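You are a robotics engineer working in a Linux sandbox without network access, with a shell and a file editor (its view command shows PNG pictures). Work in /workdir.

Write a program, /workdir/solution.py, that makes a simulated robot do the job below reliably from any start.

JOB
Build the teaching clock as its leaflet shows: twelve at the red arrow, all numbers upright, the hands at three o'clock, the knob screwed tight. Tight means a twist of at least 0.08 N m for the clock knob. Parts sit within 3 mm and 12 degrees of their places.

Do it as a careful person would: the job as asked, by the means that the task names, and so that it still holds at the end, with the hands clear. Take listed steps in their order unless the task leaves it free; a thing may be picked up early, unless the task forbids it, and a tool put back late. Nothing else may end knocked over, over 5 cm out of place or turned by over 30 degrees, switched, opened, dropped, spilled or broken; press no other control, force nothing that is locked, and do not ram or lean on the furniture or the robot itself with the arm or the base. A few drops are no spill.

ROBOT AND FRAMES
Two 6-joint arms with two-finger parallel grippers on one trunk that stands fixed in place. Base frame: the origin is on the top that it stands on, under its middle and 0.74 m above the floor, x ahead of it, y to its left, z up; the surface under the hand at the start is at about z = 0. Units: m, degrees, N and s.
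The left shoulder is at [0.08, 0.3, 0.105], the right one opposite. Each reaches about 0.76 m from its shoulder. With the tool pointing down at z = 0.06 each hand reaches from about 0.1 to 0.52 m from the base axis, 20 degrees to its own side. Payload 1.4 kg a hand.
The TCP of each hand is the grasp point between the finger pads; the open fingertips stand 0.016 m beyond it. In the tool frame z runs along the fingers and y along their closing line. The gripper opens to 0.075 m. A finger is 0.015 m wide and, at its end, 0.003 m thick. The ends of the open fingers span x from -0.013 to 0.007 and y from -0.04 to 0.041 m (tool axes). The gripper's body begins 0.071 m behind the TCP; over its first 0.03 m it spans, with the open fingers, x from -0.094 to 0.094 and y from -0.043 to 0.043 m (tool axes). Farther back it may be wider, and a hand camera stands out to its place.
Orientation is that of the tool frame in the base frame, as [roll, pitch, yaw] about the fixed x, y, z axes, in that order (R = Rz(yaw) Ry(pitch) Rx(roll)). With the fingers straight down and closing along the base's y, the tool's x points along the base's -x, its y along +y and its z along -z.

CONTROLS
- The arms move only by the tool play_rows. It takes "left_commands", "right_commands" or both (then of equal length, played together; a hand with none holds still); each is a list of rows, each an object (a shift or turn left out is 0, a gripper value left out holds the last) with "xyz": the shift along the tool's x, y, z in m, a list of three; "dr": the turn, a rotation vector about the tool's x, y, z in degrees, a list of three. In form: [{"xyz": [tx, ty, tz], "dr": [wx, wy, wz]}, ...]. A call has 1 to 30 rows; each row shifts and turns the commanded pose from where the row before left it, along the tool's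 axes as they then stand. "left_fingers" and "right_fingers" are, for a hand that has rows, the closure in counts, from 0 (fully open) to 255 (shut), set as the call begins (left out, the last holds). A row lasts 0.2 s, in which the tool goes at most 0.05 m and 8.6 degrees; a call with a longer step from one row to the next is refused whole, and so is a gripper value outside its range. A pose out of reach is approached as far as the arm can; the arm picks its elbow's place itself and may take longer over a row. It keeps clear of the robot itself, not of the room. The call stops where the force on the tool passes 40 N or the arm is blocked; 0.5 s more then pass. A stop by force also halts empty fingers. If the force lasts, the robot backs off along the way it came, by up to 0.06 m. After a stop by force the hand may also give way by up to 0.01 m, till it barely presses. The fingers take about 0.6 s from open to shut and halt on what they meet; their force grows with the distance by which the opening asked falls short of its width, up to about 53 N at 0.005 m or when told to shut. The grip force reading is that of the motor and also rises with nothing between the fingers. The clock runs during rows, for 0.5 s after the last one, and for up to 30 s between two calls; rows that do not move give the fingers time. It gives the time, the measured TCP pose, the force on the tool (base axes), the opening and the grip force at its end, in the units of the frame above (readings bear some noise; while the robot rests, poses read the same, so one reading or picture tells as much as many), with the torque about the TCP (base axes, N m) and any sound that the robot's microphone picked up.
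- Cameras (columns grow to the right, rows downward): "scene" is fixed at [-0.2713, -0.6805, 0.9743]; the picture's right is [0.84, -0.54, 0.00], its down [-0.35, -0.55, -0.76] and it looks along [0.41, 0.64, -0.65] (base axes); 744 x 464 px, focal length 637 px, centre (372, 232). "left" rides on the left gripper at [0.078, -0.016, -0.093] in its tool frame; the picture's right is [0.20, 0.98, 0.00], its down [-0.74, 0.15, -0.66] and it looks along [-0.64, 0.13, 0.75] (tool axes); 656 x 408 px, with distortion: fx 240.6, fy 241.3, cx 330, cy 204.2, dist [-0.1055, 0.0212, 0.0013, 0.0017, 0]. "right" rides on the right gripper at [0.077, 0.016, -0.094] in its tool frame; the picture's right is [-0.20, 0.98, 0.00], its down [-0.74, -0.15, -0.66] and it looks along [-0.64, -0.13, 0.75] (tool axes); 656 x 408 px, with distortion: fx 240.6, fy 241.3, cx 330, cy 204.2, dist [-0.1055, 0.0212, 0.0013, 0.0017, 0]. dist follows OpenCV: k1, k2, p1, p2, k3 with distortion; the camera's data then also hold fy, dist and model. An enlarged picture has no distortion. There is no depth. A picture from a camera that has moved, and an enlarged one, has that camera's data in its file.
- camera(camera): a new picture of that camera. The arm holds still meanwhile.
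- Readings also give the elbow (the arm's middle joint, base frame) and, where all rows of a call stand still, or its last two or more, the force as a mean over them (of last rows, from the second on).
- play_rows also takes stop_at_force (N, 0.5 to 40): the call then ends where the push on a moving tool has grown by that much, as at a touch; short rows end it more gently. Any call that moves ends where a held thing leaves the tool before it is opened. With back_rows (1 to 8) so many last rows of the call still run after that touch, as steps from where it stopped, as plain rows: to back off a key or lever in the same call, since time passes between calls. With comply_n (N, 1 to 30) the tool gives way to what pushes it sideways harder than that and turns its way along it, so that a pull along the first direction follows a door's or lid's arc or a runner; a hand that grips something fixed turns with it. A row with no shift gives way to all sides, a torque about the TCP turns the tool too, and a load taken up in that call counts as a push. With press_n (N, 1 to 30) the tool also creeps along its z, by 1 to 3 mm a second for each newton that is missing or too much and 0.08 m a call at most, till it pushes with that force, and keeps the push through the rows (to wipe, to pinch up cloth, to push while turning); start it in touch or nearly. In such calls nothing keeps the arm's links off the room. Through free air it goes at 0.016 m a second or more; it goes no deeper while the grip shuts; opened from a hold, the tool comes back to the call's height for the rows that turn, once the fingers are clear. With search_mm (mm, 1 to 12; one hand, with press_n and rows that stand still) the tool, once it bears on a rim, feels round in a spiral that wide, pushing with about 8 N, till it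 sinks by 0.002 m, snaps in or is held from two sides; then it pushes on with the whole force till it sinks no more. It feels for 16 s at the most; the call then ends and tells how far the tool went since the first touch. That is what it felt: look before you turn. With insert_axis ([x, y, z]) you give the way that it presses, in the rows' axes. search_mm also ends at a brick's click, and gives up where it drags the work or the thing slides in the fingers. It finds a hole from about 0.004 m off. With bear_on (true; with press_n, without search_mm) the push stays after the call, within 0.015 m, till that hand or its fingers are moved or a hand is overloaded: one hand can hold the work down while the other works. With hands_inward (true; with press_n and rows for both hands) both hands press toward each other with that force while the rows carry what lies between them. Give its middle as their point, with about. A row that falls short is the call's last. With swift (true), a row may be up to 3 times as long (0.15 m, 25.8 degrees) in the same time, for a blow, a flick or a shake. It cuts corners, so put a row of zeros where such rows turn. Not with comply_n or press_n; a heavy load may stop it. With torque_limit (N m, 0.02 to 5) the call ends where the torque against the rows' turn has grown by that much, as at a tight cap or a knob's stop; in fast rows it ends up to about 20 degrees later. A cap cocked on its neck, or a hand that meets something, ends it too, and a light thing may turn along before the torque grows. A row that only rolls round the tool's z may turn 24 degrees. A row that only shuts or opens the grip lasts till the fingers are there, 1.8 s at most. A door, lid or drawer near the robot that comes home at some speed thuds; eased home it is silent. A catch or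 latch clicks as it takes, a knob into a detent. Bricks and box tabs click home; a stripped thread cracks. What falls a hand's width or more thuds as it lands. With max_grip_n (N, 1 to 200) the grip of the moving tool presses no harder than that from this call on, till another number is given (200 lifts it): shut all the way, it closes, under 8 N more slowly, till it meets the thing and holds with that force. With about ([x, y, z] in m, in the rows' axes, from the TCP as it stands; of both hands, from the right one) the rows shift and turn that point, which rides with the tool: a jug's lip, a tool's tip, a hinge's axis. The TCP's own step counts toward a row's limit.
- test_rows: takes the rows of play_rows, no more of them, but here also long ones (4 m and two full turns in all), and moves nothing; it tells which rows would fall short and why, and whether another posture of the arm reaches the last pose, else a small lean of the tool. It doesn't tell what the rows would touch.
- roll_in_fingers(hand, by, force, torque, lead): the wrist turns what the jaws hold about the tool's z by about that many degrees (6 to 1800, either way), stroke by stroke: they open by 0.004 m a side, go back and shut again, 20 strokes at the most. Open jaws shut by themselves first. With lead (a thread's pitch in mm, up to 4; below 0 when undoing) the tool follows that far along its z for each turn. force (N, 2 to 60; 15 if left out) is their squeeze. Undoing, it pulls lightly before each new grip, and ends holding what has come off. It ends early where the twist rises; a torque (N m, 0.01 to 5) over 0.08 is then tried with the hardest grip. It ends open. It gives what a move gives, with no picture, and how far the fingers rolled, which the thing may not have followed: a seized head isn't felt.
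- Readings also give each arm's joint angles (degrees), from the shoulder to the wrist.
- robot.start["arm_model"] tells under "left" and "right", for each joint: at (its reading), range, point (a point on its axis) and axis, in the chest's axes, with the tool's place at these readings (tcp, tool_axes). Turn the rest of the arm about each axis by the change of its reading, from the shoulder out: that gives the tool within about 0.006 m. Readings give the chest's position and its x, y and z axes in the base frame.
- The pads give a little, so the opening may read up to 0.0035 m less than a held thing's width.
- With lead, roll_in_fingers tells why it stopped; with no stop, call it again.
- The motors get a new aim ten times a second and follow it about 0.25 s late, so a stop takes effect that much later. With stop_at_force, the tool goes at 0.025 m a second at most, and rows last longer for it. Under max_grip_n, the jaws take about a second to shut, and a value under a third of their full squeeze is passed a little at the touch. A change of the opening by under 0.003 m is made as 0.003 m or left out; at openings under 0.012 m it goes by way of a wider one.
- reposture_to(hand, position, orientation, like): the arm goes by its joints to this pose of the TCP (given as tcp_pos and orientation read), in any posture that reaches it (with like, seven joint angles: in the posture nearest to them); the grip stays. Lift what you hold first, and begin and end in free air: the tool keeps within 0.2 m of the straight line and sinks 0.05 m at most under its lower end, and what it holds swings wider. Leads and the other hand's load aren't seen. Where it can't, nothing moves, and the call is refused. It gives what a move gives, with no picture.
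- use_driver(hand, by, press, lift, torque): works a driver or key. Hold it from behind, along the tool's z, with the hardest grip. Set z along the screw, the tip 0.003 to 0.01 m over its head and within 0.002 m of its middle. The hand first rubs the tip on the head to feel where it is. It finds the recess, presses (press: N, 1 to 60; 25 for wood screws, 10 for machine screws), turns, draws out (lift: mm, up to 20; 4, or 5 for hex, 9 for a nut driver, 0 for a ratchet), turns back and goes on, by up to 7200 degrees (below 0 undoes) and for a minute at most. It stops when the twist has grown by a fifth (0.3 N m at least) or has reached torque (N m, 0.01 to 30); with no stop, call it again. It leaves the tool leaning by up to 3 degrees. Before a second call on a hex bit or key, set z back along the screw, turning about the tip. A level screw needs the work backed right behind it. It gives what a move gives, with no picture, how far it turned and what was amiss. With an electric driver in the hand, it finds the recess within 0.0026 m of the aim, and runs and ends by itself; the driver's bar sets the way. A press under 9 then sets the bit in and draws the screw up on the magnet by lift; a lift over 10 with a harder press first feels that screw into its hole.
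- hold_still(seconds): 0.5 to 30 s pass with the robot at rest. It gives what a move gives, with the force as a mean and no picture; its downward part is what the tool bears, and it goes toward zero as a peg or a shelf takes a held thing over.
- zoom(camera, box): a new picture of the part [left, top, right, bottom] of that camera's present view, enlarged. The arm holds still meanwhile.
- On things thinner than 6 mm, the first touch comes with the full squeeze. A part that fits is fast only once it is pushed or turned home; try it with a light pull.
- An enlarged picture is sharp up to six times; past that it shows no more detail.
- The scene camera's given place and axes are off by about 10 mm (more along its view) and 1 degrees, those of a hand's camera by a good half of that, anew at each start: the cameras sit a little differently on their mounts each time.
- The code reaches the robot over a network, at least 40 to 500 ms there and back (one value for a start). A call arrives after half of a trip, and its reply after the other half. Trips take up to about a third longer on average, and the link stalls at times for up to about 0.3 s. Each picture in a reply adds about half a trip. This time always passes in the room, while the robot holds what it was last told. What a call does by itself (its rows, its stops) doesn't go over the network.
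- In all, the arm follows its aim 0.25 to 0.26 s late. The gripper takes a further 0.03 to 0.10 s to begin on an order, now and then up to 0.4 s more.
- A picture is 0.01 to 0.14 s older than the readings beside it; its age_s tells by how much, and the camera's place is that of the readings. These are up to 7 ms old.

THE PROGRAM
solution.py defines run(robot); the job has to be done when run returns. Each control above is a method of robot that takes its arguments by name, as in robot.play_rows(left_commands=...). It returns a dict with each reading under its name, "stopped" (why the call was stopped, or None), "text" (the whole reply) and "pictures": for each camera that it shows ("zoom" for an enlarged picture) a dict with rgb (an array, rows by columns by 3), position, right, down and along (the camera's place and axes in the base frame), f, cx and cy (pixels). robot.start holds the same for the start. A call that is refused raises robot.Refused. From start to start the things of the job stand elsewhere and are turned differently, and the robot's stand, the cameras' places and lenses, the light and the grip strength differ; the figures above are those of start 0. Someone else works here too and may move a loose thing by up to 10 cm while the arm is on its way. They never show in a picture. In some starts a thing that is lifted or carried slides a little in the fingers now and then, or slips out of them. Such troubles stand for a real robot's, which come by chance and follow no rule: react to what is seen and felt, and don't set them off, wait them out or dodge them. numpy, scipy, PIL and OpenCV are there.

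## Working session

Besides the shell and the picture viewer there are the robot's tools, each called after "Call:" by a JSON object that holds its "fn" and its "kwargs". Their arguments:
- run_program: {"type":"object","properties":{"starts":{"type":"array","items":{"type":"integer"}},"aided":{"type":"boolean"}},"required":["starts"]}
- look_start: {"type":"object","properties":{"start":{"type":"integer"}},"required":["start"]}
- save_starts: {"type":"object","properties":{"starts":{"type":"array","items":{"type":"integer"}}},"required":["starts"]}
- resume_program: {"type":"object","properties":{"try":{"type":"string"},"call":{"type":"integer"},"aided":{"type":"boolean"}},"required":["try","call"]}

Start 0 reads:
clock: 0.0
left_tcp_pos: [0.3995, 0.2976, 0.1202]
left_orientation: [-179.8, 0.3, -179.9]
left_ft_force: [-0.2, -1.0, -0.5]
left_wrist_torque: [0.0, -0.03, 0.0]
left_grip_width: 0.075
left_grasp_force: 0.0
left_joint angles: [0.3, 24.7, 0.0, 75.4, 79.5, 89.8, 0.4]
left_elbow: [0.1899, 0.2991, 0.345]
right_tcp_pos: [0.3972, -0.2979, 0.1297]
right_orientation: [179.9, -0.5, 179.8]
right_ft_force: [1.8, -0.5, 0.3]
right_wrist_torque: [0.03, 0.04, -0.02]
right_grip_width: 0.075
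right_grasp_force: 0.0
right_joint angles: [0.2, 25.2, 0.0, 72.6, 82.7, 89.9, 0.4]
right_elbow: [0.193, -0.2989, 0.3441]
chest position: [0.0001, -0.0001, 0.105]
chest axes: [[1.0, 0.0, 0.0], [0.0, 1.0, 0.0], [0.0, 0.0, 1.0]]
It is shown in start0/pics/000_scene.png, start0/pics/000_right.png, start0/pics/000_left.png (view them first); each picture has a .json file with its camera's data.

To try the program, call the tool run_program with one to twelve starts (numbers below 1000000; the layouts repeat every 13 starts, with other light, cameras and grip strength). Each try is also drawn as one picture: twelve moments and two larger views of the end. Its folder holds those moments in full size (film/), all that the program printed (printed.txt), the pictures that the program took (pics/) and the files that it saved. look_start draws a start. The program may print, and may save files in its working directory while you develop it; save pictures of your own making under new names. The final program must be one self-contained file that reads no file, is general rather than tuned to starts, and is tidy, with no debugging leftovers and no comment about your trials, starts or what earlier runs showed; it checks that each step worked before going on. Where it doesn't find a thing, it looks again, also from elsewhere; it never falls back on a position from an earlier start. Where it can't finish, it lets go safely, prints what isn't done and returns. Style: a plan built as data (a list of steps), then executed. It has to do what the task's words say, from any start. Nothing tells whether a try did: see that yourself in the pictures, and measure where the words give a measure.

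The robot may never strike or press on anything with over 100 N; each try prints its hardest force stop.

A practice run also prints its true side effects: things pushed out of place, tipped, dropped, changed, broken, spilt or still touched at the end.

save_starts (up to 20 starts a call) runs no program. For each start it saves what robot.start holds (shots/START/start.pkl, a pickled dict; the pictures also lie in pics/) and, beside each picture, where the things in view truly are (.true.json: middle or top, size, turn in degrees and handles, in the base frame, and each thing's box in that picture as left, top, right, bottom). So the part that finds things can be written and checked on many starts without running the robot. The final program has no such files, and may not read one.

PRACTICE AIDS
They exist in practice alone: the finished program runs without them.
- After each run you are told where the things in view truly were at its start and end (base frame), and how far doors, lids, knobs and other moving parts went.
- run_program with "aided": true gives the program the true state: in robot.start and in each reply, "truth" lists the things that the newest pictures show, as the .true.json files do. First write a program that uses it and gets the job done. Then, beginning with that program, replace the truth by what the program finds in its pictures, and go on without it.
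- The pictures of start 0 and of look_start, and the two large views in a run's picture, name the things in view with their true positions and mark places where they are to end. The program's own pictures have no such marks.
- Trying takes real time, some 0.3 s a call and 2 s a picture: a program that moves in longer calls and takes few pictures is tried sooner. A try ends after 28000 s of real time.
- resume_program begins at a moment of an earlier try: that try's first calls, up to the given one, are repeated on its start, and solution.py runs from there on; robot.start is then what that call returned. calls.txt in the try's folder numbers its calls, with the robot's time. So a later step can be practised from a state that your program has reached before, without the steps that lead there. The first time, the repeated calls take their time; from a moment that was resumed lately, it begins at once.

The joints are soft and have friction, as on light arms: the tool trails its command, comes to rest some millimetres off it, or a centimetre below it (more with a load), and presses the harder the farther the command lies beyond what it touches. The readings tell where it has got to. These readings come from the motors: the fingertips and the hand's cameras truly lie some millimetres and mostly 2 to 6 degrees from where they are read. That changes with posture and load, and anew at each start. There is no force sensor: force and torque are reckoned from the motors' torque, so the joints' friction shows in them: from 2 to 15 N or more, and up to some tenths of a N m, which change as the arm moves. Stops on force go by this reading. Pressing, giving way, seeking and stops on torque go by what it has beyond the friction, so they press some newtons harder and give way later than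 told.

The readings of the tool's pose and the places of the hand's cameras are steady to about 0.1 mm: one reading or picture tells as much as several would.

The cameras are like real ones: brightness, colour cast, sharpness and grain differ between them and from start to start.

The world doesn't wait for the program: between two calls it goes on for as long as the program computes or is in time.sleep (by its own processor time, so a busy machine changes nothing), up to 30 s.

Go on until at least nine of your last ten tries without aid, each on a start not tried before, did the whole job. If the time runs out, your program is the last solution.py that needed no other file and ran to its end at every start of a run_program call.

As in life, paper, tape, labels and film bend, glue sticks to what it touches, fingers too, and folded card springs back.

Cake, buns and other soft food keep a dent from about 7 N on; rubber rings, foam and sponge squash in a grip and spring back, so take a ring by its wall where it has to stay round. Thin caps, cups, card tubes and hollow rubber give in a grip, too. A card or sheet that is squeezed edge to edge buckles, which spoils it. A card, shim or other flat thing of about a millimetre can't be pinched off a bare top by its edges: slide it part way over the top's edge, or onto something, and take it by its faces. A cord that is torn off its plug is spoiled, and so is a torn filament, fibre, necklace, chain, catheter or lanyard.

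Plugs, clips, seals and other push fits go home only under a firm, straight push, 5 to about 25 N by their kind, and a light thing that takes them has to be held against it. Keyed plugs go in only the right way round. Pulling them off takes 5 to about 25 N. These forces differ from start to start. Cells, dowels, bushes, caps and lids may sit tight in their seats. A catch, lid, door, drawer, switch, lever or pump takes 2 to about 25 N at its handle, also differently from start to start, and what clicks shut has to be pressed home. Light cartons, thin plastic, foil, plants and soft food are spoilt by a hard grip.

```bash
cd /workdir; ls -laR . | head -50; cat start0/pics/*.json; nproc; free -g; python3 -V; pip list 2>/dev/null
```

```text
.:
total 16
drwxr-xr-x  4 agent agent 4096 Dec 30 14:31 .
drwxr-xr-x 22 root  root  4096 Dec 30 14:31 ..
drwxr-xr-x  2 agent agent 4096 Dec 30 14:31 pics
drwxr-xr-x  3 agent agent 4096 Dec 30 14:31 start0

./pics:
total 8
drwxr-xr-x 2 agent agent 4096 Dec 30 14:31 .
drwxr-xr-x 4 agent agent 4096 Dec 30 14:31 ..

./start0:
total 12
drwxr-xr-x 3 agent agent 4096 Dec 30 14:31 .
drwxr-xr-x 4 agent agent 4096 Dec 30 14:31 ..
drwxr-xr-x 2 agent agent 4096 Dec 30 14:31 pics

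./start0/pics:
total 1208
drwxr-xr-x 2 agent agent   4096 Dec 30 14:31 .
drwxr-xr-x 3 agent agent   4096 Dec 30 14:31 ..
-rw-r--r-- 1 agent agent    276 Jan  1  1970 000_left.json
-rw-r--r-- 1 agent agent 378303 Jan  1  1970 000_left.png
-rw-r--r-- 1 agent agent    275 Jan  1  1970 000_right.json
-rw-r--r-- 1 agent agent 284302 Jan  1  1970 000_right.png
-rw-r--r-- 1 agent agent    200 Jan  1  1970 000_scene.json
-rw-r--r-- 1 agent agent 548394 Jan  1  1970 000_scene.png
{"position": [0.3217, 0.2817, 0.2126], "right": [-0.2054, 0.9787, -0.0043], "down": [0.7339, 0.157, 0.6608], "along": [0.6474, 0.1326, -0.7506], "f": 240.6, "cx": 330.0, "cy": 204.2, "fy": 241.3, "dist": [-0.1055, 0.0212, 0.0013, 0.0017, 0], "model": "radial", "age_s": 0.033}{"position": [0.3199, -0.2824, 0.2242], "right": [0.2051, 0.9787, 0.0], "down": [0.7441, -0.1559, 0.6496], "along": [0.6358, -0.1333, -0.7603], "f": 240.6, "cx": 330.0, "cy": 204.2, "fy": 241.3, "dist": [-0.1055, 0.0212, 0.0013, 0.0017, 0], "model": "radial", "age_s": 0.047}{"position": [-0.2713, -0.6805, 0.9743], "right": [0.8406, -0.5417, 0.0], "down": [-0.3533, -0.5482, -0.7581], "along": [0.4107, 0.6372, -0.6522], "f": 637.4, "cx": 372.0, "cy": 232.0, "age_s": 0.039}2
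               total        used        free      shared  buff/cache   available
Mem:               3           0           3           0           0           3
Swap:              0           0           0
Python 3.13.15
```

View /workdir/start0/pics/000_scene.png

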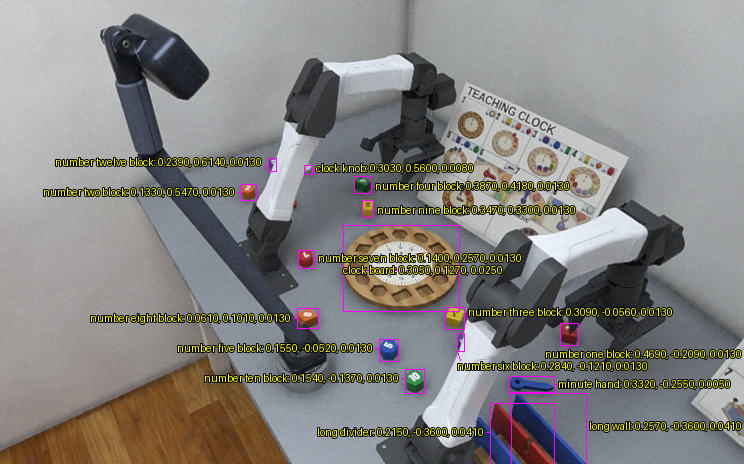

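View /workdir/start0/pics/000_right.png

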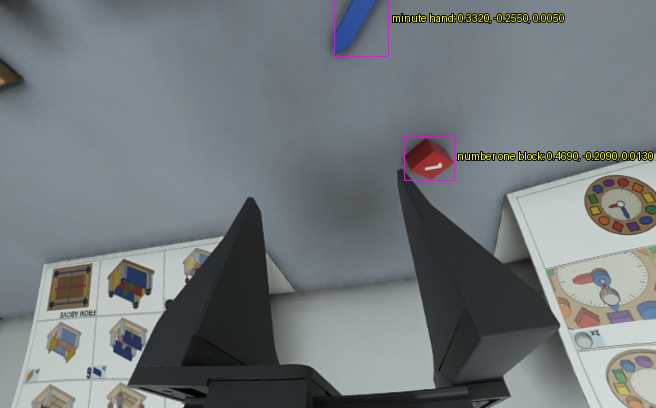

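View /workdir/start0/pics/000_left.png

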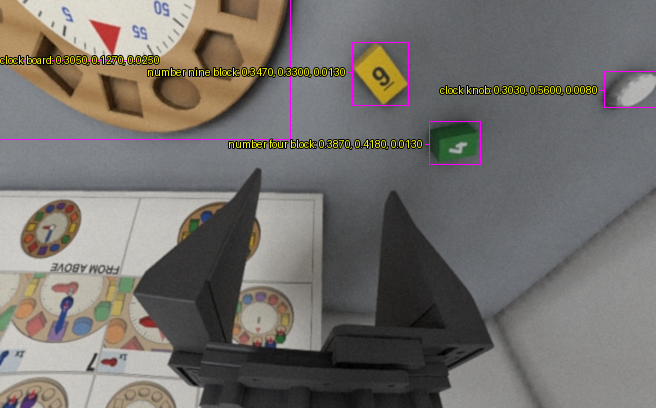

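Call:
{"fn": "save_starts", "kwargs": {"starts": [0,1,2,3,4,5,6,7,8,9,10,11,12]}}

```text
shots/0: start.pkl, pics/000_scene.true.json, pics/000_right.true.json, pics/000_left.true.json
shots/1: start.pkl, pics/000_scene.true.json, pics/000_right.true.json, pics/000_left.true.json
shots/2: start.pkl, pics/000_scene.true.json, pics/000_right.true.json, pics/000_left.true.json
shots/3: start.pkl, pics/000_scene.true.json, pics/000_right.true.json, pics/000_left.true.json
shots/4: start.pkl, pics/000_scene.true.json, pics/000_right.true.json, pics/000_left.true.json
shots/5: start.pkl, pics/000_scene.true.json, pics/000_right.true.json, pics/000_left.true.json
shots/6: start.pkl, pics/000_scene.true.json, pics/000_right.true.json, pics/000_left.true.json
shots/7: start.pkl, pics/000_scene.true.json, pics/000_right.true.json, pics/000_left.true.json
shots/8: start.pkl, pics/000_scene.true.json, pics/000_right.true.json, pics/000_left.true.json
start 9: the simulator could not run this start; take another
shots/10: start.pkl, pics/000_scene.true.json, pics/000_right.true.json, pics/000_left.true.json
shots/11: start.pkl, pics/000_scene.true.json, pics/000_right.true.json, pics/000_left.true.json
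shots/12: start.pkl, pics/000_scene.true.json, pics/000_right.true.json, pics/000_left.true.json
```

Call:
{"fn": "look_start", "kwargs": {"start": 1}}

```text
clock: 0.0
left_tcp_pos: [0.3981, 0.2979, 0.1311]
left_orientation: [-179.9, 0.1, -179.8]
left_ft_force: [-0.3, 0.2, -0.6]
left_wrist_torque: [-0.04, 0.02, 0.02]
left_grip_width: 0.075
left_grasp_force: 0.1
left_joint angles: [0.2, 24.9, 0.0, 72.8, 82.3, 89.9, 0.4]
left_elbow: [0.1911, 0.2991, 0.3451]
right_tcp_pos: [0.398, -0.298, 0.1312]
right_orientation: [179.8, -0.1, 179.9]
right_ft_force: [-1.0, 0.5, 0.3]
right_wrist_torque: [0.01, -0.02, 0.0]
right_grip_width: 0.075
right_grasp_force: 0.1
right_joint angles: [0.2, 25.0, 0.0, 72.7, 82.4, 89.8, 0.3]
right_elbow: [0.191, -0.3001, 0.344]
chest position: [-0.0, 0.0, 0.1049]
chest axes: [[1.0, 0.0, 0.0], [0.0, 1.0, 0.0], [0.0, 0.0, 1.0]]
pictures: runs/002_start1/pics/000_scene.png, runs/002_start1/pics/000_right.png, runs/002_start1/pics/000_left.png
```

```bash
cd /workdir; ls -R shots/0 runs; cat shots/0/pics/000_scene.true.json | python3 -m json.tool --compact | head -c 8000; python3 -c "
import pickle
s=pickle.load(open('shots/0/start.pkl','rb'))
for k,v in s.items():
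    if k!='pictures': print(k, repr(v))
print({k:{a:(b if a!='rgb' else b.shape) for a,b in v.items()} for k,v in s['pictures'].items()})
"; python3 -c "
import numpy, scipy, cv2, PIL; print(numpy.__version__, scipy.__version__, cv2.__version__, PIL.__version__)"; python3 -c "import torch"; python3 -c "import sklearn"; python3 -c "import matplotlib"; python3 -c "import mujoco"; which gcc g++
```

```text
runs:
002_start1

runs/002_start1:
pics

runs/002_start1/pics:
000_left.json
000_left.png
000_right.json
000_right.png
000_scene.json
000_scene.png

shots/0:
pics
start.pkl

shots/0/pics:
000_left.json
000_left.png
000_left.true.json
000_right.json
000_right.png
000_right.true.json
000_scene.json
000_scene.png
000_scene.true.json
{"time_s":0.0,"things":[{"name":"clock board","centre":[0.305,0.127,0.025],"size":[0.25,0.25,0.049],"yaw":-93.0,"tilt":0,"foot_top_z":[0.0,0.049],"box":[343,225,459,311]},{"name":"number one block","centre":[0.469,-0.209,0.013],"size":[0.035,0.043,0.025],"yaw":0.0,"tilt":0,"foot_top_z":[0.0,0.025],"box":[560,323,578,345]},{"name":"number two block","centre":[0.133,0.547,0.013],"size":[0.033,0.033,0.025],"yaw":-51.0,"tilt":0,"foot_top_z":[0.0,0.025],"box":[241,184,256,200]},{"name":"number three block","centre":[0.309,-0.056,0.013],"size":[0.029,0.029,0.025],"yaw":125.0,"tilt":0,"foot_top_z":[0.0,0.025],"box":[445,307,464,329]},{"name":"number four block","centre":[0.387,0.418,0.013],"size":[0.024,0.036,0.025],"yaw":-154.0,"tilt":0,"foot_top_z":[0.0,0.025],"box":[354,176,371,193]},{"name":"number five block","centre":[0.155,-0.052,0.013],"size":[0.036,0.031,0.025],"yaw":23.0,"tilt":0,"foot_top_z":[0.0,0.025],"box":[379,339,398,361]},{"name":"number six block","centre":[0.284,-0.121,0.013],"size":[0.039,0.027,0.025],"yaw":-107.0,"tilt":0,"foot_top_z":[0.0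,0.025],"box":[457,333,464,351]},{"name":"number seven block","centre":[0.14,0.257,0.013],"size":[0.033,0.033,0.025],"yaw":-173.0,"tilt":0,"foot_top_z":[0.0,0.025],"box":[298,250,314,268]},{"name":"number eight block","centre":[0.061,0.101,0.013],"size":[0.035,0.043,0.025],"yaw":-133.0,"tilt":0,"foot_top_z":[0.0,0.025],"box":[297,308,318,328]},{"name":"number nine block","centre":[0.347,0.33,0.013],"size":[0.024,0.036,0.025],"yaw":145.0,"tilt":0,"foot_top_z":[0.0,0.025],"box":[362,200,373,217]},{"name":"number ten block","centre":[0.154,-0.137,0.013],"size":[0.036,0.031,0.025],"yaw":4.0,"tilt":0,"foot_top_z":[0.0,0.025],"box":[405,369,424,393]},{"name":"number twelve block","centre":[0.239,0.614,0.013],"size":[0.029,0.029,0.025],"yaw":82.0,"tilt":0,"foot_top_z":[0.0,0.025],"box":[268,158,276,171]},{"name":"minute hand","centre":[0.332,-0.255,0.005],"size":[0.026,0.078,0.01],"yaw":-132.0,"tilt":0,"foot_top_z":[0.0,0.01],"box":[509,376,554,392]},{"name":"clock knob","centre":[0.303,0.56,0.008],"size":[0.027,0.027,0.015],"yaw":8.0,"tilt":0,"foot_top_z":[0.0,0.015],"box":[304,165,312,174]},{"name":"long wall","centre":[0.257,-0.36,0.041],"size":[0.152,0.006,0.069],"yaw":-90.0,"tilt":0,"foot_top_z":[0.006,0.075],"box":[511,393,586,464]},{"name":"long divider","centre":[0.215,-0.36,0.041],"size":[0.162,0.006,0.069],"yaw":-90.0,"tilt":0,"foot_top_z":[0.006,0.075],"box":[490,403,554,464]}]}
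stopped None
text 'clock: 0.0\nleft_tcp_pos: [0.3995, 0.2976, 0.1202]\nleft_orientation: [-179.8, 0.3, -179.9]\nleft_ft_force: [-0.2, -1.0, -0.5]\nleft_wrist_torque: [0.0, -0.03, 0.0]\nleft_grip_width: 0.075\nleft_grasp_force: 0.0\nleft_joint angles: [0.3, 24.7, 0.0, 75.4, 79.5, 89.8, 0.4]\nleft_elbow: [0.1899, 0.2991, 0.345]\nright_tcp_pos: [0.3972, -0.2979, 0.1297]\nright_orientation: [179.9, -0.5, 179.8]\nright_ft_force: [1.8, -0.5, 0.3]\nright_wrist_torque: [0.03, 0.04, -0.02]\nright_grip_width: 0.075\nright_grasp_force: 0.0\nright_joint angles: [0.2, 25.2, 0.0, 72.6, 82.7, 89.9, 0.4]\nright_elbow: [0.193, -0.2989, 0.3441]\nchest position: [0.0001, -0.0001, 0.105]\nchest axes: [[1.0, 0.0, 0.0], [0.0, 1.0, 0.0], [0.0, 0.0, 1.0]]'
clock 0.0
left_tcp_pos [0.3995, 0.2976, 0.1202]
left_orientation [-179.8, 0.3, -179.9]
left_ft_force [-0.2, -1.0, -0.5]
left_wrist_torque [0.0, -0.03, 0.0]
left_grip_width 0.075
left_grasp_force 0.0
left_joint angles [0.3, 24.7, 0.0, 75.4, 79.5, 89.8, 0.4]
left_elbow [0.1899, 0.2991, 0.345]
right_tcp_pos [0.3972, -0.2979, 0.1297]
right_orientation [179.9, -0.5, 179.8]
right_ft_force [1.8, -0.5, 0.3]
right_wrist_torque [0.03, 0.04, -0.02]
right_grip_width 0.075
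right_grasp_force 0.0
right_joint angles [0.2, 25.2, 0.0, 72.6, 82.7, 89.9, 0.4]
right_elbow [0.193, -0.2989, 0.3441]
chest position [0.0001, -0.0001, 0.105]
chest axes [[1.0, 0.0, 0.0], [0.0, 1.0, 0.0], [0.0, 0.0, 1.0]]
arm_model {'left': {'at': [0.27, 24.72, 0.0, 75.43, 79.52, 89.83, 0.4], 'range': [[-148.0, 173.0], [-88.0, 118.0], [0.0, 0.0], [2.0, 175.0], [-88.0, 88.0], [2.0, 178.0], [-118.0, 118.0]], 'point': [[0.06, 0.3, -0.0409], [0.08, 0.2999, 0.0], [0.08, 0.2999, 0.0], [0.1904, 0.2993, 0.2398], [0.4422, 0.2981, 0.2557], [0.4821, 0.298, 0.1819], [0.4428, 0.2981, 0.1464]], 'axis': [[0.0, 0.0, -1.0], [0.0048, 1.0, 0.0], [0.0, 0.0, 0.0], [0.0048, 1.0, 0.0], [0.0048, 1.0, 0.0], [1.0, -0.0048, 0.0057], [-0.0056, 0.0029, 1.0]], 'slides': [False, False, False, False, False, False, False], 'tcp': [0.3995, 0.2976, 0.0152], 'tool_axes': [[-1.0, -0.0021, -0.0056], [-0.0021, 1.0, -0.0029], [0.0056, -0.0029, -1.0]]}, 'right': {'at': [0.24, 25.24, 0.0, 72.62, 82.67, 89.86, 0.4], 'range': [[-148.0, 173.0], [-88.0, 118.0], [0.0, 0.0], [2.0, 175.0], [-88.0, 88.0], [2.0, 178.0], [-118.0, 118.0]], 'point': [[0.06, -0.3, -0.0409], [0.08, -0.2999, 0.0], [0.08, -0.2999, 0.0], [0.1926, -0.2994, 0.2388], [0.4435, -0.2984, 0.2647], [0.4823, -0.2983, 0.1903], [0.4425, -0.2983, 0.1554]], 'axis': [[0.0, 0.0, 1.0], [-0.0041, 1.0, 0.0], [0.0, 0.0, 0.0], [-0.0041, 1.0, 0.0], [-0.0041, 1.0, 0.0], [-0.9999, -0.0041, 0.0094], [-0.0095, 0.0024, -1.0]], 'slides': [False, False, False, False, False, False, False], 'tcp': [0.3972, -0.2979, 0.0248], 'tool_axes': [[-1.0, 0.0029, 0.0095], [0.0029, 1.0, 0.0024], [-0.0095, 0.0024, -1.0]]}}
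{'scene': {'position': array([-0.2713, -0.6805,  0.9743]), 'right': array([ 0.8406, -0.5417,  0.    ]), 'down': array([-0.3533, -0.5482, -0.7581]), 'along': array([ 0.4107,  0.6372, -0.6522]), 'f': 637.4, 'cx': 372.0, 'cy': 232.0, 'age_s': 0.039, 'rgb': (464, 744, 3)}, 'right': {'position': array([ 0.3199, -0.2824,  0.2242]), 'right': array([0.2051, 0.9787, 0.    ]), 'down': array([ 0.7441, -0.1559,  0.6496]), 'along': array([ 0.6358, -0.1333, -0.7603]), 'f': 240.6, 'cx': 330.0, 'cy': 204.2, 'fy': 241.3, 'dist': array([-0.1055,  0.0212,  0.0013,  0.0017,  0.    ]), 'model': 'radial', 'age_s': 0.047, 'rgb': (408, 656, 3)}, 'left': {'position': array([0.3217, 0.2817, 0.2126]), 'right': array([-0.2054,  0.9787, -0.0043]), 'down': array([0.7339, 0.157 , 0.6608]), 'along': array([ 0.6474,  0.1326, -0.7506]), 'f': 240.6, 'cx': 330.0, 'cy': 204.2, 'fy': 241.3, 'dist': array([-0.1055,  0.0212,  0.0013,  0.0017,  0.    ]), 'model': 'radial', 'age_s': 0.033, 'rgb': (408, 656, 3)}}
2.3.5 1.16.1 4.12.0 12.3.0Traceback (most recent call last):
  File "<string>", line 1, in <module>
    import torch
ModuleNotFoundError: No module named 'torch'
Traceback (most recent call last):
  File "<string>", line 1, in <module>
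    import sklearn
ModuleNotFoundError: No module named 'sklearn'
Traceback (most recent call last):
  File "<string>", line 1, in <module>
    import matplotlib
ModuleNotFoundError: No module named 'matplotlib'
which: no gcc in (/usr/local/sbin:/usr/local/bin:/usr/sbin:/usr/bin:/sbin:/bin)
which: no g++ in (/usr/local/sbin:/usr/local/bin:/usr/sbin:/usr/bin:/sbin:/bin)
```

View /workdir/runs/002_start1/pics/000_scene.png

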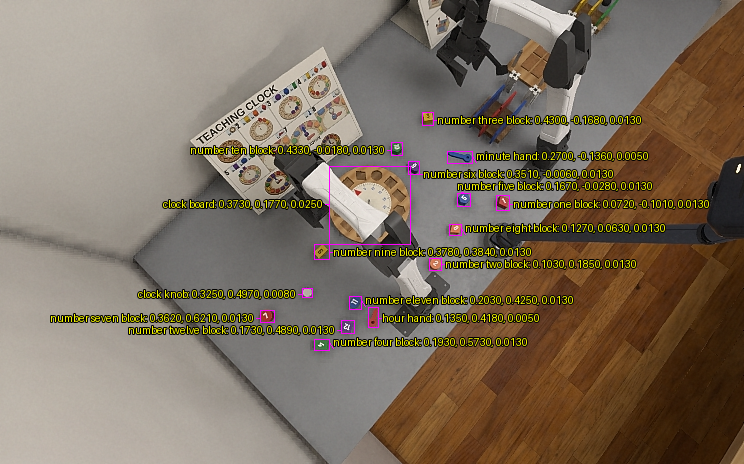

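```bash
cd /workdir; mkdir -p tmp; cat > tmp/m.py <<'E'
import cv2, numpy as np, json, glob
S=[0,1,2,3,4,5,6,7,8,10,11,12]
for j in range(2):
    ims=[cv2.imread(f'shots/{s}/pics/000_scene.png') for s in S[j*6:j*6+6]]
    print([i.shape for i in ims])
    ims=[cv2.resize(i,(744,464)) for i in ims]
    cv2.imwrite(f'tmp/scenes{j}.png',np.vstack([np.hstack(ims[k*2:k*2+2]) for k in range(3)]))
for s in S:
    th={}
    for c in ['scene','left','right']:
        for t in json.load(open(f'shots/{s}/pics/000_{c}.true.json'))['things']: th[t['name']]=t
    print(s, json.load(open(f'shots/{s}/pics/000_scene.json'))['position'])
    print('   ', '; '.join(f"{n.replace('number ','').replace(' block','')} {t['centre'][0]:.2f},{t['centre'][1]:.2f},{t['yaw']:.0f}" + (f" tilt{t['tilt']}" if t['tilt'] else '') for n,t in th.items()))
E
python3 tmp/m.py
```

```text
[(464, 744, 3), (464, 744, 3), (464, 744, 3), (464, 744, 3), (464, 744, 3), (464, 744, 3)]
[(464, 744, 3), (464, 744, 3), (464, 744, 3), (464, 744, 3), (464, 744, 3), (464, 744, 3)]
0 [-0.2713, -0.6805, 0.9743]
    clock board 0.30,0.13,-93; one 0.47,-0.21,0; two 0.13,0.55,-51; three 0.31,-0.06,125; four 0.39,0.42,-154; five 0.15,-0.05,23; six 0.28,-0.12,-107; seven 0.14,0.26,-173; eight 0.06,0.10,-133; nine 0.35,0.33,145; ten 0.15,-0.14,4; twelve 0.24,0.61,82; minute hand 0.33,-0.26,-132; clock knob 0.30,0.56,8; long wall 0.26,-0.36,-90; long divider 0.21,-0.36,-90
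1 [0.1144, 0.4236, 1.0808]
    clock board 0.37,0.18,-92; one 0.07,-0.10,-115; two 0.10,0.18,179; three 0.43,-0.17,-129; four 0.19,0.57,125; five 0.17,-0.03,-91; six 0.35,-0.01,-11; seven 0.36,0.62,-97; eight 0.13,0.06,167; nine 0.38,0.38,-2; ten 0.43,-0.02,142; eleven 0.20,0.42,-78; twelve 0.17,0.49,24; hour hand 0.14,0.42,-153; minute hand 0.27,-0.14,-64; clock knob 0.33,0.50,32
2 [-0.2959, -0.1426, 0.7817]
    clock board 0.38,0.12,-43; one 0.13,0.02,-34; two 0.68,0.29,-35; three 0.14,-0.17,-47; four 0.34,0.35,-9; five 0.18,-0.00,45; six 0.15,-0.05,158; seven 0.58,0.23,27; eight 0.27,-0.05,81; nine 0.47,0.35,163; ten 0.27,0.31,-11; eleven 0.44,0.30,-64; twelve 0.50,0.46,-112; hour hand 0.41,0.49,150; minute hand 0.08,-0.08,-131; clock knob 0.44,0.42,113
3 [-0.1842, 0.5756, 0.9074]
    clock board 0.35,0.15,-71; one 0.35,-0.17,32; two 0.50,0.38,62; three 0.15,-0.12,-118; four 0.40,0.37,-76; five 0.11,0.19,49; six 0.11,0.05,69; seven 0.46,0.52,18; eight 0.32,-0.06,-173; nine 0.26,0.42,-54; ten 0.44,-0.11,178; eleven 0.31,0.49,-4; twelve 0.25,0.61,98; hour hand 0.12,0.41,-105; minute hand 0.25,-0.13,-68; clock knob 0.30,0.35,-59
4 [1.2135, -0.2475, 1.0771]
    clock board 0.42,0.08,-24; one 0.63,-0.26,-97; two 0.17,-0.26,113; three 0.65,0.16,-144; four 0.21,-0.18,104; five 0.45,-0.18,61; six 0.70,0.04,147; seven 0.10,-0.14,161; eight 0.66,-0.08,74; nine 0.21,0.02,-150; ten 0.33,-0.17,106; eleven 0.03,-0.14,-113; twelve 0.09,0.02,45; hour hand 0.21,-0.07,-177; minute hand 0.78,0.08,13; clock knob 0.21,0.20,-13
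5 [-0.1331, -0.2624, 1.0418]
    clock board 0.29,0.38,-86; one 0.32,0.14,49; two 0.38,0.65,-46; three 0.22,0.20,55; four 0.26,0.75,31; five 0.47,0.20,-51; six 0.45,0.06,-35; seven 0.28,0.57,-152; eight 0.32,0.21,72; nine 0.04,0.44,-110; ten 0.36,-0.01,-55; eleven 0.50,0.51,31; twelve 0.37,0.58,74; hour hand 0.09,0.55,176; minute hand 0.24,0.01,-101; clock knob 0.39,0.81,-46
6 [-0.2194, 0.204, 1.4538]
    clock board 0.35,0.38,-85; one 0.16,0.27,91; two 0.12,0.46,119; three 0.45,0.13,28; four 0.07,0.67,93; five 0.14,0.07,77; six 0.32,0.20,158; seven 0.26,0.71,99; eight 0.26,0.16,-145; nine 0.45,0.66,-173; ten 0.15,0.36,116; eleven 0.19,0.80,104; twelve 0.27,0.64,151; hour hand 0.19,0.56,168; minute hand 0.29,0.06,-59; clock knob 0.30,0.55,-7
7 [-0.719, -0.2497, 0.9649]
    clock board 0.31,0.16,-136; one 0.02,0.13,156; two 0.46,0.40,61; three 0.04,-0.12,-103; four 0.61,0.38,-74; five -0.05,0.08,160; six 0.13,0.22,56; seven 0.16,0.28,125; eight 0.21,-0.01,-5; nine 0.31,0.58,33; ten 0.15,0.06,-170; eleven 0.47,0.29,22; hour hand 0.23,0.50,90; minute hand 0.10,-0.05,-125; clock knob 0.34,0.36,168; teaching clock leaflet 0.59,0.06,-133
8 [0.01, -0.4528, 0.8788]
    clock board 0.36,0.17,-96; one 0.06,-0.10,29; two 0.12,0.11,-153; three 0.38,-0.01,38; four 0.23,0.46,20; five 0.18,0.27,102; six 0.09,0.01,121; eight 0.46,-0.07,-124; nine 0.26,0.56,-104; ten 0.31,-0.02,-176; eleven 0.49,0.35,165; twelve 0.36,0.43,11; hour hand 0.25,0.37,-24; minute hand 0.15,-0.12,-69; clock knob 0.43,0.37,143; long wall 0.31,-0.31,-90
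10 [0.0598, -0.4837, 0.8681]
    clock board 0.34,-0.01,-93; one 0.15,-0.02,-112; two 0.28,0.31,176; three 0.41,-0.20,-35; four 0.18,0.35,49; five 0.43,-0.26,52; seven 0.27,0.44,152; eight 0.04,-0.12,-143; nine 0.37,0.16,158; ten 0.49,-0.23,165; eleven 0.33,0.26,82; twelve 0.11,0.09,-12; hour hand 0.22,0.19,-125; minute hand 0.21,-0.26,-97; clock knob 0.54,0.32,54; long wall 0.31,-0.51,-90
11 [-0.2194, 0.4491, 1.4024]
    clock board 0.30,0.16,-97; one 0.17,-0.04,64; two 0.41,0.55,119; three 0.33,-0.09,15; four 0.36,0.50,-86; five 0.25,-0.09,-77; six 0.49,-0.18,-11; seven 0.49,0.43,153; eight 0.11,-0.12,-81; nine 0.51,0.33,66; ten 0.53,-0.08,-126; eleven 0.38,0.36,71; twelve 0.08,0.55,-156; hour hand 0.16,0.53,-178; minute hand 0.22,-0.17,-109; clock knob 0.26,0.46,-87
12 [0.0506, -0.4191, 0.9547]
    clock board 0.34,0.18,-93; one 0.26,-0.05,-146; two 0.16,0.26,-155; three 0.47,0.01,-24; four 0.45,0.44,-166; five 0.13,0.17,117; six 0.06,-0.07,27; eight 0.45,-0.07,3; nine 0.31,0.53,-123; ten 0.47,-0.15,139; eleven 0.21,0.45,169; hour hand 0.32,0.43,37; minute hand 0.21,-0.13,-121; clock knob 0.51,0.53,-101; long wall 0.31,-0.31,-90; long divider 0.27,-0.31,-90
```

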